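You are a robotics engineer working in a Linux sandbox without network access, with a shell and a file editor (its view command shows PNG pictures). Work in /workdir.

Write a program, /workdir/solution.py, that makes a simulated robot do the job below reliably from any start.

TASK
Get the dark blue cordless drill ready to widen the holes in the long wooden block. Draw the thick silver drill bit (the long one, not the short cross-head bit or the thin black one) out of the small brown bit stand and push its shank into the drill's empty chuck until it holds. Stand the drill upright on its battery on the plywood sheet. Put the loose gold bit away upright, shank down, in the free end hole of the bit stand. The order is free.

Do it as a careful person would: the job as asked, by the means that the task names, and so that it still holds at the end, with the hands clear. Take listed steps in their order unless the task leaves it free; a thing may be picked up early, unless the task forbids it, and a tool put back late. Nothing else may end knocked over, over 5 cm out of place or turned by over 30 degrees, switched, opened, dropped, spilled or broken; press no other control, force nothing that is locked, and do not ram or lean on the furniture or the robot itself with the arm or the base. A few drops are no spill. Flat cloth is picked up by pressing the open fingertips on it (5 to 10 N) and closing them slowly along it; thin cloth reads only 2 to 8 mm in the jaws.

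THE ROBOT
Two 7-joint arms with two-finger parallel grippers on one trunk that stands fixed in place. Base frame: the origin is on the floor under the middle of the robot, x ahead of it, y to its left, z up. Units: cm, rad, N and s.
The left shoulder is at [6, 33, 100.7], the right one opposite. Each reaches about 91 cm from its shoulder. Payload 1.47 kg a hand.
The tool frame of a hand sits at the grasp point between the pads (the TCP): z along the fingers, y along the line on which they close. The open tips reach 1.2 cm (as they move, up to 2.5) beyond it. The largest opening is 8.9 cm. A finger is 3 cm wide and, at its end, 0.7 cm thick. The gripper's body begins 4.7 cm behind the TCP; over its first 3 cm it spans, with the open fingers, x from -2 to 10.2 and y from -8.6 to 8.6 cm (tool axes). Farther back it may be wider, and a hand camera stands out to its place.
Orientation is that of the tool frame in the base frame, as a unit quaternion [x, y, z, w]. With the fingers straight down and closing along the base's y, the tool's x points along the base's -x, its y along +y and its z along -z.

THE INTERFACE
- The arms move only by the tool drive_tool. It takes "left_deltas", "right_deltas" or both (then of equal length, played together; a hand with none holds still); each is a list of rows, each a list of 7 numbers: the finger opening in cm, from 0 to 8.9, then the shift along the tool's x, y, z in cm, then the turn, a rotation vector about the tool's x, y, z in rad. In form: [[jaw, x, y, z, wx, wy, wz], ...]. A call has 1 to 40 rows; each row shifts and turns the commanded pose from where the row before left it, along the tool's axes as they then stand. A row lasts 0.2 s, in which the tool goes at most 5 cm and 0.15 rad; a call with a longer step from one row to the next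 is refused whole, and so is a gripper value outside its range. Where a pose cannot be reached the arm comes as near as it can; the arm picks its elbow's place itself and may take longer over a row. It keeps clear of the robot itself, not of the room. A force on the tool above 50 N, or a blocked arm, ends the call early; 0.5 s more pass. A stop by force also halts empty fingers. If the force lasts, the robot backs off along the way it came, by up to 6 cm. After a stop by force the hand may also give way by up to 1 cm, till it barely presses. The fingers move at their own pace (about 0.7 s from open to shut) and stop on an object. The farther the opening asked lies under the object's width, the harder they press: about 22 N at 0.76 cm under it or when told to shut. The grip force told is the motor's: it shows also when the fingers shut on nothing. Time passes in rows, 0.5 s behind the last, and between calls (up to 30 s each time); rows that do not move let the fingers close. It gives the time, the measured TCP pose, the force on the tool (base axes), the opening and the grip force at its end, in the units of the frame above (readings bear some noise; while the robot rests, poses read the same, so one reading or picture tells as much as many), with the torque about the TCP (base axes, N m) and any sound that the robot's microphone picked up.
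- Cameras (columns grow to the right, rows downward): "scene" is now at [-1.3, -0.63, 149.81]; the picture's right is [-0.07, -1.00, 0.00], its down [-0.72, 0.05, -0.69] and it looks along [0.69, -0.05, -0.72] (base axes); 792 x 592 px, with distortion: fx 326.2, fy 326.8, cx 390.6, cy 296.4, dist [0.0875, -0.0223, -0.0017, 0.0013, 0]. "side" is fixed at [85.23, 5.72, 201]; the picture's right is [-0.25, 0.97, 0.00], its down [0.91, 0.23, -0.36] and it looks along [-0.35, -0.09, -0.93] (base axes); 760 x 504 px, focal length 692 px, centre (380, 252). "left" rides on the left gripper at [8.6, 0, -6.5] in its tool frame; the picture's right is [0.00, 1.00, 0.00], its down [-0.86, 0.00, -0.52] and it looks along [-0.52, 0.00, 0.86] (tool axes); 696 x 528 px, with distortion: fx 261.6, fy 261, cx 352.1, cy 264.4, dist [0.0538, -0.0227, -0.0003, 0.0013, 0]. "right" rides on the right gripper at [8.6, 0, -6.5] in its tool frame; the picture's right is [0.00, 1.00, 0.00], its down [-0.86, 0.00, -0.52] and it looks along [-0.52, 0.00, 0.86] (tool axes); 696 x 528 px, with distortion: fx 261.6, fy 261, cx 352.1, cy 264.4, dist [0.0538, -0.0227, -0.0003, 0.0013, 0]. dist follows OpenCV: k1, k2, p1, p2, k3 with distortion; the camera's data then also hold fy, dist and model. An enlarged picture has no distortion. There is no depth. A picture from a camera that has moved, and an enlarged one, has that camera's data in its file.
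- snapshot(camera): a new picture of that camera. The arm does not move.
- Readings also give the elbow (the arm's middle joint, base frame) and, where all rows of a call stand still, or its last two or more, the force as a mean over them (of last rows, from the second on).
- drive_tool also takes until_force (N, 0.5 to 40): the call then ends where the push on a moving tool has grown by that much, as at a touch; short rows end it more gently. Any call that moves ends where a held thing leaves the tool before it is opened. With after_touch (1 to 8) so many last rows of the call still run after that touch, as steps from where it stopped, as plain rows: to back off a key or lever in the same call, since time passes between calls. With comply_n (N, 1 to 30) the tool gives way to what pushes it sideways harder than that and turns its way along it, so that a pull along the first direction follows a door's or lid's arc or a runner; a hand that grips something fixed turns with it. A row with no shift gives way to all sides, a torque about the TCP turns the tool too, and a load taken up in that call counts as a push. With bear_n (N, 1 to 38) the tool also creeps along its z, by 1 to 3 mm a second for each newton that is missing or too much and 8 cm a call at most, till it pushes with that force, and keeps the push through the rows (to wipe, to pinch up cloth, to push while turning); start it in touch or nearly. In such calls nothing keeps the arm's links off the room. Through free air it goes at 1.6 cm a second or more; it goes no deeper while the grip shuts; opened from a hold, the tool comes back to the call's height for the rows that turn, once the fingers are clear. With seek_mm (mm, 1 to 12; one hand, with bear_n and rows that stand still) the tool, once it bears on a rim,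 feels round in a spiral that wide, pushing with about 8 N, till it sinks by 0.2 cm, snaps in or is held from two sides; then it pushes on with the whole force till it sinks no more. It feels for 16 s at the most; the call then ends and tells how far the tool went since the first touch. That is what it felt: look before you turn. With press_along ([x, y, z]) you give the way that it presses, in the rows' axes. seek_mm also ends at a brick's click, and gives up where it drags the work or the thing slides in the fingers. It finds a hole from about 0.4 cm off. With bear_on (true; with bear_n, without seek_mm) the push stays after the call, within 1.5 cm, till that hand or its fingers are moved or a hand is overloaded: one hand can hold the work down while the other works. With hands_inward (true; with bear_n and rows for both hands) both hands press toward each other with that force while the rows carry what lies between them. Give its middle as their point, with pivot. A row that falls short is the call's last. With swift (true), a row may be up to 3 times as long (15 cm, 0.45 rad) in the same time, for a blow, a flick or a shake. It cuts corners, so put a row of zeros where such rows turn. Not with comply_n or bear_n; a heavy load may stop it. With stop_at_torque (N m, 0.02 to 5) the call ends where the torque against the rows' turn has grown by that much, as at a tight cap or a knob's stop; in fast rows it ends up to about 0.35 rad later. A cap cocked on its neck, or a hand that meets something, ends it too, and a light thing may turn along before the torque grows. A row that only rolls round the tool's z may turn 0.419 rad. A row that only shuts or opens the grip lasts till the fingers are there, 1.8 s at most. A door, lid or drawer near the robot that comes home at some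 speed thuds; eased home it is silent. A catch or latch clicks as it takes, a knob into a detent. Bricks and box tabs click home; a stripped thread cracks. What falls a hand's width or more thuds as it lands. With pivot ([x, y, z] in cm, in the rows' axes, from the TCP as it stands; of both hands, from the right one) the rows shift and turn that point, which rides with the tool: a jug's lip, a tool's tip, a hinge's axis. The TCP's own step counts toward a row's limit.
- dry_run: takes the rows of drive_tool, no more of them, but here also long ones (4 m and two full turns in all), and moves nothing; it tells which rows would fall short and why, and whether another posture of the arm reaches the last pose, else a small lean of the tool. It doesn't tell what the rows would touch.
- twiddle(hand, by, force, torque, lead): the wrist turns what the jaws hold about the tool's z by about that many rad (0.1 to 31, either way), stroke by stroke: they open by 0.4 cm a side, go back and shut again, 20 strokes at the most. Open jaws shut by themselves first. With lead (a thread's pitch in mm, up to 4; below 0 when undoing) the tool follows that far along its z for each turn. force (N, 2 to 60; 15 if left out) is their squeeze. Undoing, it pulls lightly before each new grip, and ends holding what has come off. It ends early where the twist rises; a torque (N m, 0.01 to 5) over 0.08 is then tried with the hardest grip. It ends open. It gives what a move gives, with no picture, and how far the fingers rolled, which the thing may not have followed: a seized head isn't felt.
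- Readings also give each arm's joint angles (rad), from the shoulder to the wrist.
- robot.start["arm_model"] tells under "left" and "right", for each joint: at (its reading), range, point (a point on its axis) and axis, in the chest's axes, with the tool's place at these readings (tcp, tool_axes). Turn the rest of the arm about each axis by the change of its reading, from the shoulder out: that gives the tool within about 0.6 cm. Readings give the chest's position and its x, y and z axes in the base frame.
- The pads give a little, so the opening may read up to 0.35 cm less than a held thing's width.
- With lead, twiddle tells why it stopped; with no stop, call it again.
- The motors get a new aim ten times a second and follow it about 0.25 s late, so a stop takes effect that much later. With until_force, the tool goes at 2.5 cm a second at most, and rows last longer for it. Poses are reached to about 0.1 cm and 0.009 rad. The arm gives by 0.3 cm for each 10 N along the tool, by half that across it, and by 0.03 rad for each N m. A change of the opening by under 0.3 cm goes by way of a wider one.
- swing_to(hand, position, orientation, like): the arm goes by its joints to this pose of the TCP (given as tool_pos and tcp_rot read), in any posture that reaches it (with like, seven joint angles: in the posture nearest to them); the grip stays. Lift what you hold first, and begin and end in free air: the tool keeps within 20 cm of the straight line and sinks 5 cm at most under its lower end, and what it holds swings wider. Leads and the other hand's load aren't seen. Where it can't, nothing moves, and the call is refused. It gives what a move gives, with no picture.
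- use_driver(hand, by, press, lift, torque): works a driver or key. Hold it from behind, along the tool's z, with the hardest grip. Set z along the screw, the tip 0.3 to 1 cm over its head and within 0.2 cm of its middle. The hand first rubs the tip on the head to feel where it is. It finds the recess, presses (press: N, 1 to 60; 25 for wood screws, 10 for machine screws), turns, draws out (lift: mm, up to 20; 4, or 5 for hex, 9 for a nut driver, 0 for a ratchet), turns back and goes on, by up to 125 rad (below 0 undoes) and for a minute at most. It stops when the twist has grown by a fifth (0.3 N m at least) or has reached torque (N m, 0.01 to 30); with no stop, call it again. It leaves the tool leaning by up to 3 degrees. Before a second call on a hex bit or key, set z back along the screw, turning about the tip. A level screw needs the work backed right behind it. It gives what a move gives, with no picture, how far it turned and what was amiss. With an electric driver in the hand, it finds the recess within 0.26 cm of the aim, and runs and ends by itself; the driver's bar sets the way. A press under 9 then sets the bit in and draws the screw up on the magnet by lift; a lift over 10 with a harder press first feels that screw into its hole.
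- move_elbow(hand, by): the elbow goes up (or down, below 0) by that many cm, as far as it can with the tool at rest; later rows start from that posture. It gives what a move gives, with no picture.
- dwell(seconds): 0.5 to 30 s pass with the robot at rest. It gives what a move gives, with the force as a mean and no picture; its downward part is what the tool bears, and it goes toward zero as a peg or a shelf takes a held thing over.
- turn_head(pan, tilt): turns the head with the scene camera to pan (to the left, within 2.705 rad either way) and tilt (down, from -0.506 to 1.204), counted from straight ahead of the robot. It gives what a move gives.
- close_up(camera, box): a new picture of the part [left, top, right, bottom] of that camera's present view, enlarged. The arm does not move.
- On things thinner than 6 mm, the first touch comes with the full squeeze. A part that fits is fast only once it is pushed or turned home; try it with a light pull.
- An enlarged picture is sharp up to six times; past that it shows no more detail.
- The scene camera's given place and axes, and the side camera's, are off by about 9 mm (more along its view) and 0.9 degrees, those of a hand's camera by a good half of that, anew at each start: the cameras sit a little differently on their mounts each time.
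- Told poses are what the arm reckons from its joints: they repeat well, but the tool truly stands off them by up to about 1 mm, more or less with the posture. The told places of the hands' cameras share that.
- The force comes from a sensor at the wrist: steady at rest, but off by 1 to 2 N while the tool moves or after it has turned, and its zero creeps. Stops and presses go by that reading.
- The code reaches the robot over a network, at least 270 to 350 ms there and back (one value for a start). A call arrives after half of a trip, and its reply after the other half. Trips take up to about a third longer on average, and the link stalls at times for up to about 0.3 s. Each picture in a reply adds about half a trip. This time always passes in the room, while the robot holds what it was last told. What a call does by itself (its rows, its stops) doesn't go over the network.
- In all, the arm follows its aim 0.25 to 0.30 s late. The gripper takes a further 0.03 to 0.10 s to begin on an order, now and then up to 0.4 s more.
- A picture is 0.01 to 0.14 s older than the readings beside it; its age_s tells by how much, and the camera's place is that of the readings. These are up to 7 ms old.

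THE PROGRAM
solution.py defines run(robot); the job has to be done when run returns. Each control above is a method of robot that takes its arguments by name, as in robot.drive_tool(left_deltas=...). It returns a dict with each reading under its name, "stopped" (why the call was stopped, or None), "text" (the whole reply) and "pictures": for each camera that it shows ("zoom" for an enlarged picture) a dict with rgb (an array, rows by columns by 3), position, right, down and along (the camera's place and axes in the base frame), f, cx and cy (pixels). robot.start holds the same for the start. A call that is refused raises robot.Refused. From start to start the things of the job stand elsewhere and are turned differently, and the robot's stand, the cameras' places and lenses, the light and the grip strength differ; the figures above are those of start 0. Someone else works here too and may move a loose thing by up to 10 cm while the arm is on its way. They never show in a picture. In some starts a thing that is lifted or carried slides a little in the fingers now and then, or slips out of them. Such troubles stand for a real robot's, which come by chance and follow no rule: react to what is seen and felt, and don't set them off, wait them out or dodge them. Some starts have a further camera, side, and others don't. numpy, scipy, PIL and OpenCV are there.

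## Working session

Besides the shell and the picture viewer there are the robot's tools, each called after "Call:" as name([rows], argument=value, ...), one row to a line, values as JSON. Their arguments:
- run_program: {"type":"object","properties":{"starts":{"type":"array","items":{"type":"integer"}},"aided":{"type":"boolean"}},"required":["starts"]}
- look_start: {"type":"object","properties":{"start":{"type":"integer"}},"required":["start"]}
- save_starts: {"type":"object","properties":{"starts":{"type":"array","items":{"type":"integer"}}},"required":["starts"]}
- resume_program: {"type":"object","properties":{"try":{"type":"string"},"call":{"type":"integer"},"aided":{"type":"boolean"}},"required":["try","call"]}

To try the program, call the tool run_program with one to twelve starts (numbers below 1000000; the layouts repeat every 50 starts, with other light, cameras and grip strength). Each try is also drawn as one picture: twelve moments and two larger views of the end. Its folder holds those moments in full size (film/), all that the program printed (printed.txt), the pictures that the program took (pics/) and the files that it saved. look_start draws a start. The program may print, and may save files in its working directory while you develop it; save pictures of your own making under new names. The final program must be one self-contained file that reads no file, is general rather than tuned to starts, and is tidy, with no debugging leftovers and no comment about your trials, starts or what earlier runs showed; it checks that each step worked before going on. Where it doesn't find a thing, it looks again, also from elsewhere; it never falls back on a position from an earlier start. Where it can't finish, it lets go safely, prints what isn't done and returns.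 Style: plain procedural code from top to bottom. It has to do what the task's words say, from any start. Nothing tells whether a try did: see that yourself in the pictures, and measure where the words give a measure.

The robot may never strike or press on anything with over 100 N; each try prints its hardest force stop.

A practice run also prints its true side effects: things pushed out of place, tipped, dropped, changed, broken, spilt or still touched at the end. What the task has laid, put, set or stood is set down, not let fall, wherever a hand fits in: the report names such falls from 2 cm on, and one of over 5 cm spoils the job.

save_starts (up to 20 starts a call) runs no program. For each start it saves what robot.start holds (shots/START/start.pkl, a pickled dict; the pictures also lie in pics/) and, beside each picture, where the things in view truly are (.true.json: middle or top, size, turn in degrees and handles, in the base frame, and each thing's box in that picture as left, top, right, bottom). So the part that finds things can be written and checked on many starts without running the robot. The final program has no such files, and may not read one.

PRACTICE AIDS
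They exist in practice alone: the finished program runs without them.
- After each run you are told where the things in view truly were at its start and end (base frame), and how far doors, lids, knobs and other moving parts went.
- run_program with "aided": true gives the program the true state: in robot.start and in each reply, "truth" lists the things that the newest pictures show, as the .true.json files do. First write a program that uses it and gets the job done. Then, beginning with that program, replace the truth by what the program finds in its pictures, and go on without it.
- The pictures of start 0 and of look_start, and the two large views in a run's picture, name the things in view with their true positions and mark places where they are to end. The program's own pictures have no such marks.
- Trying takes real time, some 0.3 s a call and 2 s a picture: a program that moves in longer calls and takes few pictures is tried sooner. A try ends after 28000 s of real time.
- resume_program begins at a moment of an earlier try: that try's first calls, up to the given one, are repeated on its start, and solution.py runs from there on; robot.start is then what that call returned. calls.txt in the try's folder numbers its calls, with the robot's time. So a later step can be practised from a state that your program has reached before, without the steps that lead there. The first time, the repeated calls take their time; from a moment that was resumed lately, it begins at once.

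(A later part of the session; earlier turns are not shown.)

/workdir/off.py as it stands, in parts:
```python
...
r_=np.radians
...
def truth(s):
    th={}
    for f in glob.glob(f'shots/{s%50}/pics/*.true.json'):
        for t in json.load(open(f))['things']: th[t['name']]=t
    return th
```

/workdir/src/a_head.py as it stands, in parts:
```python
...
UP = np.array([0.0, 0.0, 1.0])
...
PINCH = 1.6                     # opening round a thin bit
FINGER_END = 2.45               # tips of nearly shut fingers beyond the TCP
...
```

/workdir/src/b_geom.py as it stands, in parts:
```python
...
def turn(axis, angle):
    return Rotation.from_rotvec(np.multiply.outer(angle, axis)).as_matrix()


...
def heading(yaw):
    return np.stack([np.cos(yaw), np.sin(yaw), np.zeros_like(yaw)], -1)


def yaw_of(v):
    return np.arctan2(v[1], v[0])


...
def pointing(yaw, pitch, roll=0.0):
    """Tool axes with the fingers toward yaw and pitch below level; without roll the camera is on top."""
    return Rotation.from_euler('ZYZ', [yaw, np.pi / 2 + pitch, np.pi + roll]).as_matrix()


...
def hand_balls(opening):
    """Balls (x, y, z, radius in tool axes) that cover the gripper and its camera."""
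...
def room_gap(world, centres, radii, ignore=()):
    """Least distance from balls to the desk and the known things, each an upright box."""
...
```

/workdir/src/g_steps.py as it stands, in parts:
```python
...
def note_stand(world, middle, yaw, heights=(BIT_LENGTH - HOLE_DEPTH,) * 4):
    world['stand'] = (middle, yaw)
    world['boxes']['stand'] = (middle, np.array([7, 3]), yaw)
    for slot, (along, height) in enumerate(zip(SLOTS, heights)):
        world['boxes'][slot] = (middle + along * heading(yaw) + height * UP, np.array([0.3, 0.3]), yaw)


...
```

```bash
cd /workdir && cat src/c_see.py src/d_cal.py src/e_find.py
```

```text
# ---------------------------------------------------------------- pictures

def as_picture(world, camera, shown):
    lens = np.array([[shown['f'], 0, shown['cx'] - 0.5], [0, shown.get('fy', shown['f']), shown['cy'] - 0.5], [0, 0, 1]])
    axes = Rotation.from_matrix(np.column_stack([shown['right'], shown['down'], shown['along']])).as_matrix()
    balls = [arm_balls(world['model'][hand], joints_now(world, hand), world['read'][hand + '_opening']) for hand in world['model']]
    picture = {'camera': camera, 'rgb': np.asarray(shown['rgb'], np.uint8), 'told': (np.array(shown['position'], float), axes),
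               'lens': lens, 'dist': np.array(shown.get('dist', np.zeros(5)), float),
               'balls': np.vstack([np.column_stack([centres[0], radii]) for centres, radii in balls])}
    if camera != 'scene':  # keep the tool's place in step with its camera's
        world['offset'][camera] = shown['position'] - axes @ EYE_AXES.T @ EYE - world['read'][camera + '_tool_pos']
    return remount(picture, world['mount'][camera])


def remount(picture, error):
    """Correct the told camera pose by the shift and turn of its mount."""
    place, axes = picture['told']
    picture['place'], picture['axes'] = place + axes @ error[:3], axes @ turn(error[3:], 1)
    return picture


def project(picture, points):
    local = (points - picture['place']) @ picture['axes']
    depth = np.maximum(local[..., 2], 0.4 * np.hypot(local[..., 0], local[..., 1]) + 1e-6)
    x, y = local[..., 0] / depth, local[..., 1] / depth
    (k1, k2, p1, p2, k3), lens, square = picture['dist'], picture['lens'], x * x + y * y
    swell = 1 + square * (k1 + square * (k2 + square * k3)) + 2 * (p1 * y + p2 * x)
    swell = np.where(square < 4, swell, 1)
    return np.stack([lens[0, 0] * (x * swell + p2 * square) + lens[0, 2], lens[1, 1] * (y * swell + p1 * square) + lens[1, 2]], -1)


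def sights(picture, pixels):
    """Lines of sight in the camera's axes."""
    flat = cv2.undistortPoints(np.array(pixels, float).reshape(-1, 1, 2), picture['lens'], picture['dist'])[:, 0]
    return unit(np.column_stack([flat, np.ones(len(flat))]))


def snap(world, camera, point=None, radius=0):
    """A new picture, enlarged round a point if one is given."""
    if point is None:
        world['whole'][camera] = as_picture(world, camera, world['robot'].snapshot(camera=camera)['pictures'][camera])
        return world['whole'][camera]
    view = dict(world['whole'][camera])
    if camera != 'scene':
        place, tool = pose_now(world, camera)
        view['place'], view['axes'] = place + tool @ EYE, tool @ EYE_AXES
    size = np.array(view['rgb'].shape[1::-1])
    corners = project(view, point + radius * np.vstack([view['axes'].T[:2], -view['axes'].T[:2]]))
    half = np.clip((np.ptp(corners, axis=0) / size).max(), 1 / 6, 1) * size / 2
    middle = np.clip(corners.mean(0), half, size - half)
    box = np.r_[middle - half, middle + half].round().astype(int).tolist()
    return as_picture(world, camera, world['robot'].close_up(camera=camera, box=box)['pictures']['zoom'])


def eye_pose(target, yaw, pitch, roll, distance):
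    """The tool pose from which the hand's camera sees a target just clear of the fingers (angles in degrees)."""
    tool = pointing(*np.radians([yaw, pitch, roll]))
    return target - tool @ (EYE + distance * unit([-0.3, 0, 0.95])), tool


def sheet_of_points(middle, half, step, across=(1, 0, 0), down=(0, 1, 0)):
    """A grid of points in a plane, level unless other directions are given for its columns and rows."""
    columns, rows = (step * np.arange(-round(h / step), round(h / step) + 1) for h in half)
    return middle + np.multiply.outer(rows, down)[:, None] + np.multiply.outer(columns, across)


def colours(picture, points, unhidden=False):
    """The colours seen at a grid of points; NaN outside the picture and, if asked, where the robot hides them."""
    rgb = picture['rgb'].astype(np.float32)
    if unhidden:
        rows, columns = np.mgrid[2:rgb.shape[0]:4, 2:rgb.shape[1]:4]
        offsets, radii = (picture['balls'][:, :3] - picture['place']) @ picture['axes'], np.maximum(picture['balls'][:, 3] + 0.3, 1.2)
        reach = np.sqrt(np.maximum((offsets ** 2).sum(1) - radii ** 2, 0))
        hit = ((sights(picture, np.dstack([columns, rows])) @ offsets.T > reach) & (reach > 2)).any(1)
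        rgb[cv2.resize(hit.reshape(rows.shape).astype(np.uint8), rgb.shape[1::-1]) > 0] = np.nan
    return cv2.remap(rgb, project(picture, points).astype(np.float32), None, cv2.INTER_LINEAR, borderValue=(np.nan,) * 3)


def look_from(world, target, yaw, dip, distance, radius):
    """An enlarged picture by the left hand, looking as nearly as it can toward yaw and down by dip degrees."""
    wanted = pointing(yaw, np.radians(dip))[:, 2]
    options = []
    for angles in itertools.product(range(0, 360, 15), range(0, 91, 15), (0, 90, 180, 270)):
        place, tool = eye_pose(target, *angles, distance)
        options.append((100 * (1 - unit(target - place - tool @ EYE) @ wanted), [(place, tool)], None))
    reach(world, 'left', options, world['read']['left_opening'])
    rest(world, 'left', 1)
    return snap(world, 'left', target, radius)


# ---------------------------------------------------------------- camera mounts

def landmarks(picture, height):
    """Lines of sight and descriptors of features, found in the picture as it would look from above."""
    points = sheet_of_points(np.array([60, 5, height]), (45, 75), 0.15)
    grey = colours(picture, points, True).mean(2)
    usable = cv2.erode(np.isfinite(grey).astype(np.uint8), np.ones((15, 15)))
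    grey = np.log(np.nan_to_num(grey, nan=100) + 30)
    grey = np.clip(128 + 400 * (grey - cv2.GaussianBlur(grey, None, 15)), 0, 255).astype(np.uint8)
    spots, looks = cv2.SIFT_create(2500).detectAndCompute(grey, usable)
    places = points[0, 0] + 0.15 * np.array([(spot.pt[0] - 0.25, spot.pt[1] - 0.25, 0) for spot in spots])
    return unit(places - picture['place']) @ picture['axes'], looks


def meeting(first, first_sights, second, second_sights):
    """Where pairs of lines of sight meet, and by what angle they miss each other."""
    a, b, base = first_sights @ first['axes'].T, second_sights @ second['axes'].T, second['place'] - first['place']
    normal = np.cross(a, b)
    size = np.linalg.norm(normal, axis=1)
    far_a, far_b = (np.sum(np.cross(base, v) * normal, 1) / size ** 2 for v in (b, a))
    return first['place'] + a * far_a[:, None], normal @ base / size / np.hypot(far_a, far_b)


def calibrate(world, pictures):
    """Find how the cameras sit on their mounts, and the desk's height, from features seen in several pictures."""
    marks = [landmarks(picture, world['desk'] + PLYWOOD_THICK) for picture in pictures]
    pairs = []
    for i, j in itertools.combinations(range(len(pictures)), 2):
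        found = cv2.BFMatcher().knnMatch(marks[i][1], marks[j][1], k=2)
        found = np.array([(m.queryIdx, m.trainIdx) for m, n in found if m.distance < 0.75 * n.distance], int).reshape(-1, 2)
        a, b = marks[i][0][found[:, 0]], marks[j][0][found[:, 1]]
        points, miss = meeting(pictures[i], a, pictures[j], b)
        sound = (abs(miss) < 0.05) & (points[:, 2] > -20) & (points[:, 2] < 110)
        pairs.append((pictures[i], a[sound], pictures[j], b[sound]))

    def misses(errors):
        world['mount'].update(left=errors[:6], scene=errors[6:])
        for picture in pictures:
            remount(picture, world['mount'][picture['camera']])
        return np.concatenate([meeting(*pair)[1] for pair in pairs])

    errors = np.zeros(12)
    for slack in (0.01, 0.003, 0.001):
        errors = least_squares(misses, errors, loss='cauchy', f_scale=slack, x_scale=np.tile([1, 1, 1, 0.02, 0.02, 0.02], 2)).x
    heights = np.concatenate([meeting(*pair)[0][:, 2] for pair in pairs])[abs(misses(errors)) < 0.002]
    common = max(np.arange(60, 90, 0.1), key=lambda level: np.sum(abs(heights - level) < 0.3))
    world['desk'] = np.median(heights[abs(heights - common) < 0.4]) - PLYWOOD_THICK


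# ---------------------------------------------------------------- finding things

def ramp(value, zero, one):
    return np.clip((value - zero) / (one - zero), 0, 1)


def tint(rgb):
    """Lightness, redness and yellowness as logarithms."""
    red, green, blue = np.moveaxis(np.log(rgb + 8), -1, 0)
    return np.stack([(red + green + blue) / 3, red - green, green - blue], -1)


def desk_tint(world, pictures):
    """The grey of the desk as one camera sees it; all colours are judged against it."""
    points = sheet_of_points(np.array([65, 15, world['desk']]), (25, 45), 0.5)
    seen = np.vstack([tint(colours(picture, points, True)).reshape(-1, 3) for picture in pictures])
    seen = seen[seen[:, 0] > np.nanpercentile(seen[:, 0], 90) - 0.5]
    return np.median(seen[seen[:, 2] < np.percentile(seen[:, 2], 15) + 0.06], 0)


def shade(world, picture, points, kind, unhidden=True):
    """How much each point looks like a kind of surface, from 0 to 1."""
    light, red, yellow = np.moveaxis(tint(colours(picture, points, unhidden)) - world['grey'][picture['camera']], -1, 0)
    return {'dark': ramp(light, -0.4, -0.9),
            'black': ramp(light, -0.9, -1.4),
            'red': ramp(red, 0.5, 0.8),
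            'pale wood': ramp(yellow, 0.05, 0.11) * ramp(light, -0.6, -0.35),
            'brown': ramp(red, 0.09, 0.15) * ramp(light, -1.0, -0.7),
            'orange': ramp(red, 0.12, 0.25) * ramp(yellow, 0.3, 0.55) * ramp(light, -1.4, -1.0),
            'gold': ramp(red, 0.03, 0.1) * ramp(yellow, 0.22, 0.38),
            'violet': ramp(yellow, -0.25, -0.36)}[kind]


def agreed(world, pictures, points, kind, power=2):
    """The shade of points over all pictures that show them; only what truly lies at the points agrees."""
    shades = np.array([shade(world, picture, points, kind) for picture in pictures])
    return (np.nansum(shades, 0) / np.maximum(np.isfinite(shades).sum(0), len(pictures) / 3)) ** power


def patch(u, v, half_length, half_width, rim=0):
    """Weights that average over a rectangle, less the average over a rim round it."""
    step = np.hypot(u[0, 1] - u[0, 0], v[0, 1] - v[0, 0])
    beyond = np.maximum(abs(u) - half_length, abs(v) - half_width)
    inner = ramp(beyond, step / 2, -step / 2)
    outer = ramp(beyond - rim, step / 2, -step / 2) - inner
    return inner / inner.sum() - outer / max(outer.sum(), 1e-9)


def hoop(u, v, radius, width):
    """Weights that average along a circle."""
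    weights = np.exp(-0.5 * ((np.hypot(u, v) - radius) / width) ** 2)
    return weights / weights.sum()


def best_fit(points, layers, size, yaws):
    """Place, yaw and score of the best fit of a pattern; a layer is a map and a function that gives its weights."""
    step = np.linalg.norm(points[0, 1] - points[0, 0])
    near = sheet_of_points(np.zeros(3), (size, size), step)
    best = (None, None, -np.inf)
    for yaw in yaws:
        u, v = near @ heading(yaw), near @ heading(yaw + np.pi / 2)
        score = sum(cv2.filter2D(np.float32(layer), -1, weights(u, v), borderType=cv2.BORDER_CONSTANT) for layer, weights in layers)
        if score.max() > best[2]:
            best = (points.reshape(-1, 3)[score.argmax()], yaw, score.max())
    return best


def work_area(world, height, step):
    return sheet_of_points(np.array([62, 0, world['desk'] + height]), (38, 66), step)


def find_fixtures(world, pictures):
    """Note the wooden block and the clamp as obstacles, and the spots on the plywood with room for the drill."""
    points = work_area(world, BLOCK_HEIGHT, 0.4)
    holes = (agreed(world, pictures, points, 'dark'), lambda u, v: hoop(abs(u) - 7.6, v, 0, 0.4) - hoop(abs(u) - 7.6, v, 1.8, 0.4))
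    wood = (agreed(world, pictures, points, 'pale wood'), lambda u, v: patch(u, v, 17, 4))
    top, yaw, score = best_fit(points, [holes, wood], 18, np.radians(np.arange(0, 180, 3)))
    print('block', top, np.degrees(yaw), score)
    if score < 1.15:
        raise Trouble('the wooden block is not in sight')
    world['boxes']['block'] = (top, np.array([19.6, 5.7]), yaw)
    points = work_area(world, 6, 0.4)
    clamp = (agreed(world, pictures, points, 'violet'), lambda u, v: patch(u, v, 5, 1))
    top, yaw, score = best_fit(points, [clamp], 6, np.radians(np.arange(0, 180, 10)))
    print('clamp', top, np.degrees(yaw), score)
    if score > 0.1:
        world['boxes']['clamp'] = (top + 3 * UP, np.array([9, 2.5]), yaw)
    points = work_area(world, PLYWOOD_THICK, 1)
    sheet = np.uint8(ndimage.binary_opening(agreed(world, pictures, points, 'pale wood') > 0.3, iterations=8))
    sheet = cv2.fillConvexPoly(sheet, cv2.convexHull(cv2.findNonZero(sheet)), 1) if sheet.any() else sheet
    roomy = (ndimage.distance_transform_edt(np.pad(sheet, 1))[1:-1, 1:-1] > 23) & (room_gap(world, points[..., None, :] + 7 * UP, np.zeros(1)) > 9.9)
    print('ply', roomy.sum(), points[roomy].min(0), points[roomy].max(0))
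    if not roomy.any():
        raise Trouble('the plywood sheet is not in sight')
    world['spots'], world['plywood'] = points[roomy], points[sheet > 0]


def surface_under(world, place):
    """The height of the desk, the plywood or the block at a place."""
    top, half, yaw = world['boxes']['block']
    if (abs((place - top) @ turn(UP, yaw))[:2] < half).all():
        return top[2]
    return world['desk'] + PLYWOOD_THICK * (np.linalg.norm(world['plywood'][:, :2] - place[:2], axis=1).min() < 0.8)


def find_ring(world, pictures, near, doubt):
    """The exact middle of the drill's orange ring, or None."""
    points = sheet_of_points(near, (doubt + 4, doubt + 4), 0.04)
    orange = np.nansum([shade(world, picture, points, 'orange', False) for picture in pictures], 0) / len(pictures)
    place, _, score = best_fit(points, [(orange, lambda u, v: hoop(u, v, RING_RADIUS, 0.1) - hoop(u, v, 3.4, 0.2))], 4, [0.0])
    print('ring', place, score)
    return place if score > 0.035 and np.linalg.norm(place - near) < doubt else None


def find_drill(world, pictures):
    """The middle of the upright drill's orange ring and the yaw of its chuck, or None."""
    fits = []
    for base in (0, PLYWOOD_THICK):
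        points = work_area(world, base + RING_HEIGHT, 0.4)
        ring = (agreed(world, pictures, points, 'orange', 1), lambda u, v: 2 * (hoop(u, v, RING_RADIUS, 0.25) - hoop(u, v, 4, 0.4)))
        body = (agreed(world, pictures, points - 3 * UP, 'dark'), lambda u, v: patch(u, v, 1.5, 1.5) / 2)
        handle = (agreed(world, pictures, points - 16 * UP, 'dark'), lambda u, v: patch(u, v, 1, 1) / 2)
        battery = (agreed(world, pictures, points - 22.6 * UP, 'dark'), lambda u, v: patch(u - 2, v, 6, 3.5, 1))
        chuck = (agreed(world, pictures, points + CHUCK_RISE * UP, 'dark'), lambda u, v: patch(u - 4.2, v, 1.6, 1.3, 1) / 2)
        fits.append(best_fit(points, [ring, body, handle, battery, chuck], 10.5, np.radians(np.arange(0, 360, 4))))
    place, yaw, score = max(fits, key=lambda fit: fit[2])
    print('drill', place, np.degrees(yaw), score)
    ring = find_ring(world, pictures, np.r_[place[:2], surface_under(world, place) + RING_HEIGHT], 2)
    return (ring, yaw) if score > 1.3 and ring is not None else None


def fit_stand(world, pictures, points, yaws):
    """The middle of the stand's top among level points at its height and the yaw of its row of holes, or None."""
    top = (agreed(world, pictures, points, 'brown'), lambda u, v: patch(u, v, 7, 3, 1.2))
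    place, yaw, score = best_fit(points, [top], 9.5, yaws)
    print('stand', place, np.degrees(yaw), score)
    return (place, yaw) if score > 0.45 else None


def find_stand(world, pictures):
    return fit_stand(world, pictures, work_area(world, STAND_HEIGHT, 0.4), np.radians(np.arange(0, 180, 6)))


def stand_has_moved(world, picture):
    middle, yaw = world['stand']
    top = sheet_of_points(middle, (6.6, 2.6), 0.2, heading(yaw), heading(yaw + np.pi / 2))
    print('stand moved?', np.mean(shade(world, picture, top, 'brown') < 0.2), np.mean(np.isnan(shade(world, picture, top, 'brown'))))
    return np.mean(shade(world, picture, top, 'brown') < 0.2) > 0.25


def read_stand(world, pictures, middle, yaw):
    """For each slot, how much it looks empty, like the thin black bit and like the red-banded cross-head bit."""
    side, above = pictures[0], pictures[-1]
    looks = []
    for along in SLOTS:
        hole = middle + along * heading(yaw)
        column = sheet_of_points(hole + 3.5 * UP, (0.6, 3), 0.05, heading(yaw), UP)
        empty = shade(world, above, sheet_of_points(hole, (0.25, 0.25), 0.05), 'black', False)
        black, red = (np.nan_to_num(shade(world, side, column, kind, False)) for kind in ('black', 'red'))
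        looks.append([np.nan_to_num(empty).mean(), black.max(1).mean(), 8 * red.mean()])
    print('slots', np.array(looks).T)
    return np.array(looks)


def find_hole(picture, points, radius):
    """The middle of a round dark opening in a sheet of points, or None."""
    step = np.linalg.norm(points[0, 1] - points[0, 0])
    light = cv2.GaussianBlur(np.log(np.nan_to_num(colours(picture, points).mean(2)) + 2), None, 0.025 / step)
    ways = heading(np.radians(np.arange(0, 360, 15)))[:, :2] / step
    outside, inside = (np.array([ndimage.shift(light, (radius + side) * way, order=1, mode='nearest') for way in ways])
                       for side in (0.05, -0.05))
    score = np.sqrt(np.maximum(outside - inside, 0)).mean(0)
    print('hole', score.max(), points.reshape(-1, 3)[score.argmax()])
    return points.reshape(-1, 3)[score.argmax()] if score.max() > 0.7 else None


def locate_hole(pictures, points, radius):
    """Where the lines of sight to an opening cross, or None if they do not."""
    seen = [(find_hole(picture, points, radius), picture['place']) for picture in pictures]
    seen = np.array([(point, unit(point - eye)) for point, eye in seen if point is not None])
    if len(seen) < 2:
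        return None
    across = np.eye(3) - seen[:, 1, :, None] * seen[:, 1, None]
    place = np.linalg.lstsq(across.sum(0), apply(across, seen[:, 0]).sum(0), rcond=None)[0]
    print('hole', place, np.linalg.norm(apply(across, place - seen[:, 0]), axis=1))
    return place if np.linalg.norm(apply(across, place - seen[:, 0]), axis=1).max() < 0.15 else None


def metal_maps(world, pictures, points):
    """Where narrow things stand out from the surface round them, and where these are grey; over all pictures."""
    size = 2 * int(1.5 / np.linalg.norm(points[0, 1] - points[0, 0])) + 1
    maps = []
    for picture in pictures:
        rgb = colours(picture, points, True)
        odd = tint(rgb) - tint(np.float32(cv2.medianBlur(np.uint8(np.nan_to_num(colours(picture, points))), size)))
        odd = ramp(np.linalg.norm(odd * [1, 2, 2], axis=-1), 0.05, 0.25)
        light, _, yellow = np.moveaxis(tint(rgb) - world['grey'][picture['camera']], -1, 0)
        maps.append([odd, odd * ramp(abs(yellow), 0.25, 0.15) * ramp(light, -1.3, -0.9)])
    return np.nansum(maps, 0) / np.maximum(np.isfinite(maps).sum(0), len(pictures) / 2)


def fit_bit(world, pictures, points, kind, yaws):
    """The middle of a level gold or silver bit among points at its height, its yaw and a score."""
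    odd, grey = metal_maps(world, pictures, points)
    whole = lambda u, v: patch(u, v, 4.7, 0.3) - patch(u, abs(v) - 1, 4.7, 0.25) / 2 - patch(abs(u) - 5.6, v, 0.5, 0.3) / 2
    layers = [(grey, whole)]
    if kind == 'gold':
        layers = [(odd / 2, whole), (agreed(world, pictures, points, 'gold', 1) / 2, lambda u, v: patch(u + 1.5, v, 3.2, 0.3, 0.6))]
    found = best_fit(points, layers, 6.5, yaws)
    print('bit', found[0], np.degrees(found[1]), found[2])
    return found


def find_lying_bit(world, pictures, kind):
    """The middle and yaw of a bit that lies on the desk, the plywood or the block, or None."""
    fits = [fit_bit(world, pictures, sheet_of_points(np.array([58, 0, world['desk'] + base + 0.35]), (36, 55), 0.18), kind,
                    np.radians(np.arange(0, 360, 5))) for base in (0, PLYWOOD_THICK, BLOCK_HEIGHT)]
    fits = [fit for fit in fits if fit[2] > 0.5 and 0 < fit[0][2] - surface_under(world, fit[0]) < 0.7]
    return max(fits, key=lambda fit: fit[2])[:2] if fits else None


def toward_shank(picture, middle, yaw):
    """The direction from a lying bit's middle to its smooth end."""
    ways = (heading(yaw), -heading(yaw))
    ends = [tint(colours(picture, sheet_of_points(middle + 3.2 * way, (1, 0.2), 0.05, way, np.cross(UP, way)))) for way in ways]
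    print('ends', [np.nan_to_num(end.std(1), nan=1).mean() for end in ends])
    return ways[np.argmin([np.nan_to_num(end.std(1), nan=1).mean() for end in ends])]


def find_held_bit(pictures, poses, end, way):
    """The shank's end and direction (tool axes) of the bit in the fingers, from what differs between two pictures."""
    flat = sheet_of_points(np.array([end[0], end[2], 0]), (7, 7), 0.04)
    changes = []
    for place, tool in poses:
        first, second = (tint(cv2.blur(colours(picture, place + flat[..., [0, 2, 1]] @ tool.T), (3, 3))) for picture in pictures)
        changes.append(ramp(np.linalg.norm((first - second) * [1, 2, 2], axis=-1), 0.06, 0.16))
    moving = np.nan_to_num(np.min(changes, 0)) * ((abs(flat[..., 0]) > 1.6) | (flat[..., 1] > FINGER_END))
    shank = lambda u, v: patch(u + 2, v, 2, 0.33) - patch(u + 1.5, abs(v) - 0.7, 1.5, 0.33) - patch(u - 0.6, v, 0.6, 0.33) / 3
    place, yaw, score = best_fit(flat, [(moving, shank)], 4.2, yaw_of(way[[0, 2]]) + np.radians(np.arange(-45, 46)))
    way, sight = heading(yaw)[[0, 2, 1]], unit(poses[0][0] - pictures[0]['place']) @ poses[0][1]
    rim = 0.33 * abs(sight @ way) / max(abs(sight[1]), 0.2)
    print('held', place[[0, 2, 1]] - rim * way, np.degrees(yaw), score, sight)
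    return (place[[0, 2, 1]] - rim * way, way) if score > 0.6 and abs(sight[1]) > 0.3 else None
```

```bash
cd /workdir && cat src/dbg.py src/wrap.py mk.sh lt.sh lq.sh lg.sh off.py mont.py; ls runs | tail -12; ls runs/022_start27 runs/022_start27/pics; sh lq.sh runs/022_start27 | tail -40
```

```text
# ---- development wrapper
import pickle, time, sys
np.set_printoptions(precision=2, suppress=True, linewidth=170)
class Spy:
    def __init__(s, r): s.r=r; s.start=r.start; s.Refused=r.Refused; s.n=0; s.last=r.start; s.log=[]
    def __getattr__(s, name):
        f=getattr(s.r,name)
        def g(**k):
            st=[]; fr=sys._getframe(1)
            while fr and fr.f_code.co_name not in('run','real_run'): st.append(fr.f_code.co_name); fr=fr.f_back
            try: r=f(**k)
            except s.Refused as e:
                print('   # REFUSED',name,e); raise
            s.n+=1
            h=k.get('hand') or ('left' if 'left_deltas' in k else 'right' if 'right_deltas' in k else None)
            if 't' in r: s.last=r
            s.log.append((s.n,name,{a:b for a,b in r.items() if a!='pictures'}))
            if h and 't' in r:
                ex={a[-11:]:b for a,b in r.items() if a not in s.start and 'joints allow' not in a and 'stopped' not in a and ('mean' not in a or h in a)}
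                print('   #',s.n,'<'.join(st[:4]),h[0],'t',r['t'],r[h+'_tool_pos'],'F',r[h+'_contact_force'],'op',r[h+'_opening'],r[h+'_finger_force'],'q',np.array(r[h+'_joint angles']).round(1),(r['stopped'] or '').replace('the force on the tool changed by as much as was asked','TOUCH').split('; the comm')[0][8:],ex or '')
            elif name in('snapshot','close_up'): print('   #',s.n,name,k)
            return r
        return g
def T(world,n):
    return [t for t in world['read']['truth'] if n in t['name']][0]
def tell(world,*names):
    for t in world['read'].get('truth',[]):
        if any(n in t['name'] for n in names): print('   T',*[v for k,v in t.items() if k in('name','centre','yaw','tilt','foot_top_z','now','axis')])
def rel(w,tag):
    try: t=T(w,'cordless'); P,R=pose_now(w,'left'); c=T(w,'chuck')
    except (IndexError,KeyError): return
    print('REL',tag,R.T@(np.array(c['pivot'])-P),'dz',round(t['centre'][2]-P[2],2),'yaw',round(np.degrees(wrap(np.radians(t['yaw'])-yaw_of(R[:,2])))),t['yaw'],'tilt',t['tilt'],'roll',c['now'],'op',w['read']['left_opening'],force_now(w,'left'))
KEPT=[0]
def keep(name,w,*args):
    KEPT[0]+=1
    pickle.dump(({k:({a:b for a,b in v.items() if a!='pictures'} if k=='read' else v) for k,v in w.items() if k not in('robot','whole')},args),open(f'k{KEPT[0]:02d}_{name}.pkl','wb'))
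def revive(robot,path):
    w,args=pickle.load(open('/workdir/runs/'+path,'rb')); w['robot']=Spy(robot); w['whole']={}
    rest(w,'left',1); snap(w,'scene'); snap(w,'left')
    return w,args
r_=np.radians

real_run=run
def run(robot):
    import contextlib, traceback
    with open('log.txt','w',buffering=1) as f, contextlib.redirect_stdout(f):
        try: real_run(robot)
        except Exception: traceback.print_exc(file=f); print('CRASH',file=sys.stderr)
cat src/[a-z]_*.py src/dbg.py $1 src/wrap.py > solution.py
for d in "$@"; do echo -n "== $d: "; grep "^Trouble\|^Not done\|Error\|REFUSED\|^carry\|^held\|^peck\|^push\|^seated\|^gold in\|^line up\|left the tool\|thud\|^stand moved" $d/log.txt | sed -E 's/^peck.*/p/; s/^   # ([0-9]+ [a-z_<]+).*(left the tool|thud).*/\1 \2/; s/([0-9]\.[0-9]{2})[0-9]+/\1/g; s/  +/ /g; s/ # REFUSED.*/REF/; s/^(held.*\] [0-9.]+ [-0-9.]+) .*/\1/' | cut -c1-130 | tr '\n' ';' ; echo; done
for d in "$@"; do echo "== $d"; grep -v "^   # [0-9]\|^hole [0-9]\|^ \[\|^block\|^clamp\|^ply\|^was" $d/log.txt | sed -E 's/([0-9]\.[0-9]{2})[0-9]+/\1/g; s/  +/ /g; s/ swing_to it found no way there; nothing moved//' | cut -c1-150 | tr '\n' ';' ; echo; done
grep -v "travel<\|snapshot\|close_up\|play<rest<look\|play<rest<survey\|rest<truthnow" $1/log.txt | sed 's/ q \[[^]]*\]//; s/play<//; s/glide<shift_by/sh/; s/rest<set_jaw/jaw/; s/_mean force//; s/(left hand)//' | cut -c1-${2:-200}
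import glob,json,pickle,time,sys
for f in sorted(glob.glob('src/[a-z]_*.py')): exec(compile(open(f).read(),f,'exec'))
np.set_printoptions(precision=2,suppress=True,linewidth=190)
r_=np.radians
from mont import mont
class Fake:
    def __init__(s,n): s.start=pickle.load(open(f'shots/{n}/start.pkl','rb'))
def truth(s):
    th={}
    for f in glob.glob(f'shots/{s%50}/pics/*.true.json'):
        for t in json.load(open(f))['things']: th[t['name']]=t
    return th
import sys,cv2,numpy as np
def mont(ims,out,cols=4,w=400):
    ims=[cv2.imread(i) if isinstance(i,str) else i for i in ims]
    h=int(w*ims[0].shape[0]/ims[0].shape[1])
    ims=[cv2.resize(i,(w,h),interpolation=cv2.INTER_AREA if i.shape[1]>w else cv2.INTER_CUBIC) for i in ims]
    while len(ims)%cols: ims.append(np.zeros_like(ims[0]))
    cv2.imwrite(out,np.vstack([np.hstack(ims[i:i+cols]) for i in range(0,len(ims),cols)]))
if __name__=='__main__':
    mont(sys.argv[4:],sys.argv[1],int(sys.argv[2]),int(sys.argv[3]))
018_start38
018_start7
019_start38
020_start7
021_start38
021_start7
022_start21
022_start27
022_start33
022_start34
022_start36
022_start5
runs/022_start27:
calls.txt
film
film.png
k01_chuck.pkl
k02_stand.pkl
k03_held.pkl
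k04_stand.pkl
k05_lying.pkl
k06_stand.pkl
k07_lying.pkl
k08_stand.pkl
k09_lying.pkl
log.txt
pics
printed.txt
solution.py

runs/022_start27/pics:
000_left.json
000_left.png
000_right.json
000_right.png
000_scene.json
000_scene.png
000_side.json
000_side.png
009_left.json
009_left.png
017_left.json
017_left.png
022_left.json
022_left.png
027_left.json
027_left.png
032_left.json
032_left.png
037_left.json
037_left.png
042_left.json
042_left.png
047_left.json
047_left.png
048_scene.json
048_scene.png
053_left.json
053_left.png
056_left.json
056_left.png
084_zoom.json
084_zoom.png
088_zoom.json
088_zoom.png
091_zoom.json
091_zoom.png
095_zoom.json
095_zoom.png
097_zoom.json
097_zoom.png
104_zoom.json
104_zoom.png
109_zoom.json
109_zoom.png
113_zoom.json
113_zoom.png
118_zoom.json
118_zoom.png
121_zoom.json
121_zoom.png
125_zoom.json
125_zoom.png
128_zoom.json
128_zoom.png
134_zoom.json
134_zoom.png
139_left.json
139_left.png
148_left.json
148_left.png
149_zoom.json
149_zoom.png
151_left.json
151_left.png
152_zoom.json
152_zoom.png
175_zoom.json
175_zoom.png
178_zoom.json
178_zoom.png
181_zoom.json
181_zoom.png
185_zoom.json
185_zoom.png
188_zoom.json
188_zoom.png
191_zoom.json
191_zoom.png
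194_zoom.json
194_zoom.png
200_zoom.json
200_zoom.png
203_zoom.json
203_zoom.png
206_zoom.json
206_zoom.png
210_zoom.json
210_zoom.png
213_zoom.json
213_zoom.png
217_zoom.json
217_zoom.png
220_zoom.json
220_zoom.png
223_zoom.json
223_zoom.png
226_zoom.json
226_zoom.png
232_zoom.json
232_zoom.png
235_zoom.json
235_zoom.png
238_zoom.json
238_zoom.png
241_zoom.json
241_zoom.png
245_zoom.json
245_zoom.png
248_zoom.json
248_zoom.png
251_zoom.json
251_zoom.png
254_zoom.json
254_zoom.png
257_zoom.json
257_zoom.png
263_zoom.json
263_zoom.png
266_zoom.json
266_zoom.png
269_zoom.json
269_zoom.png
272_zoom.json
272_zoom.png
276_zoom.json
276_zoom.png
== runs/022_start27
drill [ 65.2 30.4 103.51] 268.0 1.85;ring [ 65.04 30.4 103.51] 0.15;stand [60.4 10.4 78.36] 0.0 0.73;carry 95 0.21 195 [ 57. -26. 106.16];ring [ 64.96 30.32 103.51] 0.29;ring [ 65.04 30.36 103.51] 0.36;REL grip [ 3.6 2.42 -1.25] dz -8.02 yaw -93 -90.0 tilt 0 roll -0.0 op 5.57 [ 1.2 -2.6 0.3];REL carry [ 3.08 2.82 -1.42] dz -8.39 yaw -93 -90.0 tilt 5 roll -0.0 op 5.5 [ 1. 0.3 -15.1];REL carry [ 2.67 2.76 -0.92] dz -9.0 yaw -89 -159.0 tilt 4 roll -0.0 op 5.38 [ 0.3 0.5 -14.7];REL carry [ 2.6 2.71 -0.9 ] dz -9.08 yaw -89 -159.0 tilt 4 roll -0.0 op 5.38 [ 0.5 0. -14.7];REL free [-6.28 2.93 9.27] dz -19.84 yaw -89 -159.0 tilt 0 roll -0.1 op 8.9 [ 0.1 0.5 -0.1];drill [ 56. -26. 104.71] 200.0 1.81;ring [ 56.36 -25.96 104.71] 0.17;ring [ 56.24 -25.84 104.71] 0.41;hole [ 51.72 -23.82 107.44] [0.02 0.03 0.02];ring [ 56.42 -27.56 104.71] 0.35;stand [60.8 10.4 78.36] 0.0 0.72;stand [60.66 10.47 78.36] 1.10 0.73;slots [[0.12 0.07 0.31 0.99];slots [[0.99 0.31 0.07 0.12];hole [55.37 10.44 78.36] [0.07 0.07];stand moved? 0.11 0.18;line up 0 [ 0.78 -0.62 -0. ] -0.60;held [-0.26 0. 8.17] 91.00 0.96 [-0.08 -0.69 0.72];peck [-0.08 -0.05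 0.27] 0.7;peck [0. 0. 0.26] 0.7;peck [ 0.13 -0.06 0.3 ] 0.7;peck [0.03 0.16 0.28] 0.7;peck [-0.06 0.04 0.29] 0.7;peck [-0.04 -0.12 1.09] 0.7;push 14 2.83 True;drill [ 57.6 -27.2 104.71] 128.0 1.91;ring [ 57.8 -27.2 104.71] 0.15;stand [60.8 10.4 78.36] 0.0 0.74;stand [60.66 10.54 78.36] 0.40 0.81;slots [[0.11 1. 0.23 0.97];slots [[0.97 0.23 1. 0.11];hole [55.37 10.43 78.33] [0.06 0.06];bit [54.58 15.12 75.31] 180.0 0.76;bit [ 25.42 -53.82 76.51] 270.0 0.44;bit [ 39.28 -38.52 85.41] 0.0 0.46;bit [54.64 15. 75.31] 180.0 0.77;ends [np.float32(0.00), np.float32(0.23)];Trouble in putting the gold bit away: the left arm has no clear way there;stand [60.8 10.4 78.36] 0.0 0.73;stand [60.66 10.47 78.36] 0.40 0.78;slots [[0.14 0.99 0.24 0.99];slots [[0.99 0.24 0.99 0.14];hole [55.37 10.41 78.34] [0.07 0.07];bit [54.58 15.12 75.31] 180.0 0.75;bit [54.4 15.12 76.51] 180.0 0.43;bit [ 34.78 -33.84 85.41] 90.0 0.49;bit [54.7 15. 75.31] 180.0 0.79;ends [np.float32(0.00), np.float32(0.23)];Trouble in putting the gold bit away: the left arm has no clear way there;stand [60.8 10.4 78.36] 0.0 0.73;stand [60.66 10.54 78.36] 0.40 0.79;slots [[0.12 0.99 0.27 0.95];slots [[0.95 0.27 0.99 0.12];hole [55.38 10.43 78.33] [0.07 0.07];bit [54.58 15.12 75.31] 180.0 0.75;bit [54.58 15.12 76.51] 180.0 0.43;bit [ 34.78 -33.48 85.41] 90.0 0.53;bit [54.64 15.06 75.31] 180.0 0.78;ends [np.float32(0.00), np.float32(0.23)];Trouble in putting the gold bit away: the left arm has no clear way there;Not done: putting the gold bit away;
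```

```bash
cd /workdir && cat > t9.py <<'E'
exec(open('off.py').read())
for s in range(40):
    t=truth(s)
    g=[v for k,v in t.items() if 'gold' in k][0]; st=[v for k,v in t.items() if 'bit stand' in k and 'hole' not in k][0]
    d=[v for k,v in t.items() if 'cordless' in k][0]
    loc=(np.array(g['centre'])-st['centre'])@turn(UP,r_(st['yaw']))
    print(s,'gold',np.array(g['centre'])[:2],g['yaw'],'stand',np.array(st['centre'])[:2],st['yaw'],'loc',loc[:2],'drill',np.array(d['centre'])[:2],d['yaw'])
print(t.keys())
E
python3 t9.py; python3 - <<'E'
import pickle,cv2
w,a=pickle.load(open('/workdir/runs/022_start27/k05_lying.pkl','rb'))
cv2.imwrite('/workdir/pics/l27.png',a[0]['rgb'][...,::-1])
E
```

```text
Traceback (most recent call last):
  File "/workdir/t9.py", line 4, in <module>
    g=[v for k,v in t.items() if 'gold' in k][0]; st=[v for k,v in t.items() if 'bit stand' in k and 'hole' not in k][0]
                                                     ~~~~~~~~~~~~~~~~~~~~~~~~~~~~~~~~~~~~~~~~~~~~~~~~~~~~~~~~~~~~~~~~^^^
IndexError: list index out of range
```

View /workdir/pics/l27.png

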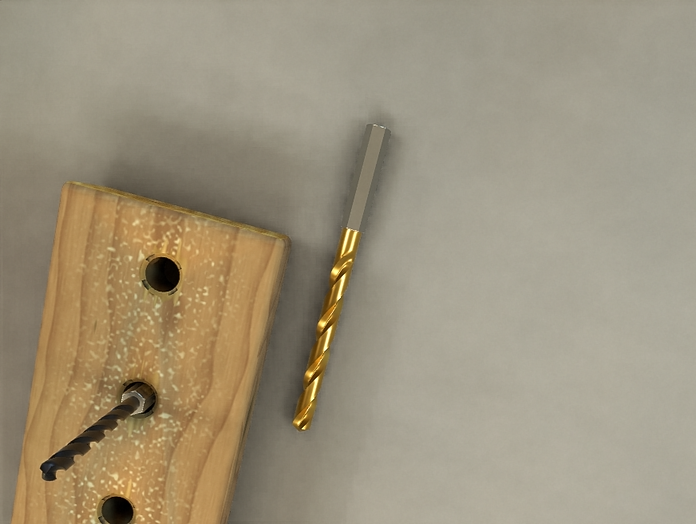

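```bash
cd /workdir && cat > t9.py <<'E'
exec(open('off.py').read())
print(list(truth(27).keys()))
for s in range(40):
    t=truth(s)
    f=lambda n:[v for k,v in t.items() if n in k and 'hole' not in k][0]
    g=f('gold'); st=f('stand'); d=f('cordless')
    loc=(np.array(g['centre'])-st['centre'])@turn(UP,r_(st['yaw']))
    print(s,'gold',np.array(g['centre'])[:2].round(),g['yaw'],'stand',np.array(st['centre'])[:2].round(),st['yaw'],'loc',loc[:2].round(1),'drill',np.array(d['centre'])[:2].round(),d['yaw'])
E
python3 t9.py
```

```text
['drill chuck', 'cordless angle drill', 'plywood sheet', 'gold drill bit', 'first bit stand hole']Traceback (most recent call last):
  File "/workdir/t9.py", line 6, in <module>
    g=f('gold'); st=f('stand'); d=f('cordless')
                    ~^^^^^^^^^
  File "/workdir/t9.py", line 5, in <lambda>
    f=lambda n:[v for k,v in t.items() if n in k and 'hole' not in k][0]
               ~~~~~~~~~~~~~~~~~~~~~~~~~~~~~~~~~~~~~~~~~~~~~~~~~~~~~~^^^
IndexError: list index out of range
```

```bash
cd /workdir && cat > t9.py <<'E'
exec(open('off.py').read())
print(truth(27)['first bit stand hole'], truth(27)['gold drill bit'])
for s in range(40):
    t=truth(s)
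    try: g=t['gold drill bit']; st=t['first bit stand hole']; d=t['cordless angle drill']
    except KeyError: print(s,list(t)); continue
    c=st.get('centre',st.get('top'))
    print(s,'gold',np.array(g['centre'])[:2].round(),g['yaw'],'rel hole',(np.array(g['centre'])-c)[:2].round(1),'drill',np.array(d['centre'])[:2].round(),d['yaw'])
E
python3 t9.py
```

```text
{'name': 'first bit stand hole', 'top': [55.5, 10.3, 76.0], 'size': [0.9, 0.9], 'yaw': -179.0} {'name': 'gold drill bit', 'centre': [54.8, 15.0, 75.3], 'size': [0.7, 0.7, 9.5], 'yaw': 90.0, 'tilt': 90, 'foot_top_z': [75.0, 75.7], 'box': [125, 257, 145, 291]}
0 gold [55. 20.] 90.0 rel hole [1.6 6. ] drill [65. 33.] -90.0
1 gold [60. 15.] 90.0 rel hole [12.6 -6.7] drill [70. 28.] -90.0
2 gold [55. 15.] 90.0 rel hole [ 1.8 -6.8] drill [65. 28.] -90.0
3 gold [55. 10.] 90.0 rel hole [  0.6 -11.9] drill [65. 23.] -90.0
4 gold [60. 15.] 90.0 rel hole [-13.3   7.2] drill [70. 28.] -90.0
5 gold [50. 15.] 90.0 rel hole [-10.1  -0.2] drill [60. 28.] -90.0
6 gold [60. 15.] 90.0 rel hole [ -0.4 -13.1] drill [70. 28.] -90.0
7 gold [55. 20.] 90.0 rel hole [ 3.6 -8.6] drill [65. 33.] -90.0
8 gold [55. 10.] 90.0 rel hole [  8.1 -14.5] drill [65. 23.] -90.0
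9 gold [55. 15.] 90.0 rel hole [0.7 8.2] drill [65. 28.] -90.0
10 gold [60. 15.] 90.0 rel hole [-9.1  6.8] drill [70. 28.] -90.0
11 gold [55. 15.] 90.0 rel hole [  8.5 -12.3] drill [65. 28.] -90.0
12 gold [60. 15.] 90.0 rel hole [-8.4  7.5] drill [70. 28.] -90.0
13 gold [55. 15.] 90.0 rel hole [ 10.8 -15.1] drill [65. 28.] -90.0
14 gold [55. 15.] 90.0 rel hole [-15.2   6.1] drill [65. 28.] -90.0
15 gold [60. 15.] 90.0 rel hole [-1.7  5.2] drill [70. 28.] -90.0
16 gold [55. 20.] 90.0 rel hole [-1.5  8.4] drill [65. 33.] -90.0
17 gold [60. 20.] 90.0 rel hole [  0.2 -16.3] drill [70. 33.] -90.0
18 gold [55. 10.] 90.0 rel hole [-1.4 -7.3] drill [65. 23.] -90.0
19 gold [55. 15.] 90.0 rel hole [-3.  -7.5] drill [65. 28.] -90.0
20 gold [55. 20.] 90.0 rel hole [-12.3   8.5] drill [65. 33.] -90.0
21 gold [55. 15.] 90.0 rel hole [-30. -11.] drill [65. 28.] -90.0
22 gold [60. 15.] 90.0 rel hole [-12.1   8.6] drill [70. 28.] -90.0
23 gold [50. 10.] 90.0 rel hole [-1.9 -6.3] drill [60. 23.] -90.0
24 gold [50. 20.] 90.0 rel hole [0.9 5.2] drill [60. 33.] -90.0
25 gold [55. 20.] 90.0 rel hole [-4.5  8.4] drill [65. 33.] -90.0
26 gold [55. 10.] 90.0 rel hole [-14.    7.5] drill [65. 23.] -90.0
27 gold [55. 15.] 90.0 rel hole [-0.7  4.7] drill [65. 28.] -90.0
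28 gold [60. 10.] 90.0 rel hole [  0.3 -16.4] drill [70. 23.] -90.0
29 gold [55. 10.] 90.0 rel hole [ 4.7 -4.7] drill [65. 23.] -90.0
30 gold [50. 10.] 90.0 rel hole [  1.4 -16.7] drill [60. 23.] -90.0
31 gold [55. 10.] 90.0 rel hole [-13.1   5.6] drill [65. 23.] -90.0
32 gold [50. 10.] 90.0 rel hole [ -0.1 -13.1] drill [60. 23.] -90.0
33 gold [50. 15.] 90.0 rel hole [-13.1   7.2] drill [60. 28.] -90.0
34 gold [60. 10.] 90.0 rel hole [-10.5   8. ] drill [70. 23.] -90.0
35 gold [55. 15.] 90.0 rel hole [  0.1 -13.6] drill [65. 28.] -90.0
36 gold [60. 10.] 90.0 rel hole [12.9 -9.2] drill [70. 23.] -90.0
37 gold [55. 15.] 90.0 rel hole [2.3 7.1] drill [65. 28.] -90.0
38 gold [50. 10.] 90.0 rel hole [1.1 5.9] drill [60. 23.] -90.0
39 gold [55. 10.] 90.0 rel hole [-9.2  7.2] drill [65. 23.] -90.0
```

```bash
cd /workdir && cat > t9.py <<'E'
exec(open('off.py').read())
for s in range(40):
    t=truth(s)
    g=t['gold drill bit']; st=t['first bit stand hole']
    w={'boxes':{},'desk':75.}
    yaw=r_(st['yaw']); mid=np.array(st['top'])-5.25*heading(yaw); mid[2]=78.4
    note_stand(w,mid,yaw,(0,7.1,7.1,7.1))
    m=np.array(g['centre']); way=np.array([-1.,0,0]); out=[]
    for back in (4,2.5,1.5,0.8,0,-2,-4):
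        tool,grip=pointing(yaw_of(way),np.pi/2,np.pi),m-back*way+(FINGER_END-0.3)*UP
        b=hand_balls(PINCH)
        out.append(room_gap(w,grip+b[:,:3]@tool.T,b[:,3]))
    if min(out)<1.2: print(s,((m-mid)@turn(UP,yaw))[:2].round(1),st['yaw'],np.array(out).round(1))
E
python3 t9.py
```

```text
0 [ 3.3 -5.9] -177.0 [-0.  -0.4 -0.4 -0.   0.4  0.5  0.6]
2 [ 7.9 -6.5] -7.0 [3.  2.4 1.7 1.3 1.  1.1 1.2]
5 [8.2 9.7] 108.0 [0.9 0.5 0.6 0.8 1.2 2.5 3. ]
8 [-10.9  -3.8] 106.0 [ 3.   3.   2.7  2.1  1.6  0.4 -1.2]
10 [-3.2  7.6] 5.0 [1.3 1.1 1.2 1.4 1.6 1.5 1.9]
13 [-13.2  -2.4] 118.0 [3.  3.  3.  3.  3.  1.8 0.5]
14 [-9.2  7.7] 6.0 [1.  1.6 1.9 2.2 2.7 3.  3. ]
15 [ 8.8 -4.2] 158.0 [ 0.3 -0.1 -0.2 -0.2  0.1  1.7  3. ]
19 [ 1.1 -6.9] 9.0 [1.7 1.6 1.4 0.9 0.7 0.9 0.1]
20 [-9.   4.5] -17.0 [ 0.  -0.8 -0.5 -0.2  0.3  1.9  3. ]
22 [-8.8  4.7] -17.0 [ 0.2 -0.6 -0.6 -0.2  0.2  1.8  3. ]
23 [ 5.  -6.6] -15.0 [0.8 0.4 0.7 0.8 1.  1.  1.8]
24 [ 5.6 -5.3] 166.0 [ 0.4 -0.3  0.   0.1 -0.  -0.2  0.8]
27 [ 5.9 -4.7] -179.0 [-1.3 -0.7 -0.2 -0.2 -0.2  0.1  1.4]
28 [-10.9   3.1] 102.0 [ 0.8 -0.  -0.2  0.2  0.6  1.5  2.8]
29 [9.2 5.4] -99.0 [3.  3.  2.3 1.7 1.1 0.1 0.3]
30 [-11.3   2.7] 104.0 [1.5 0.6 0.3 0.2 0.5 1.5 2.5]
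31 [-6.9  7.4] 8.0 [1.  0.8 1.  1.4 1.7 2.6 3. ]
32 [-5.1 -8. ] 52.0 [ 3.   3.   3.   3.   2.8  1.3 -0. ]
33 [ -2.  -13.1] -90.0 [-2.  -1.   0.   0.7  1.5  3.   3. ]
34 [-3.5 -9.9] -86.0 [ 0.5 -0.9 -1.5 -1.5 -1.3  0.5  2.5]
37 [ 3.3 -7.2] 177.0 [1.2 1.2 1.  1.  1.2 1.4 1.3]
38 [ 4.7 -6. ] 175.0 [ 0.6 -0.1  0.1  0.5  0.4  0.3  0.8]
39 [-4.3  6.7] -3.0 [1.2 0.6 0.6 0.9 0.7 0.4 1.2]
```

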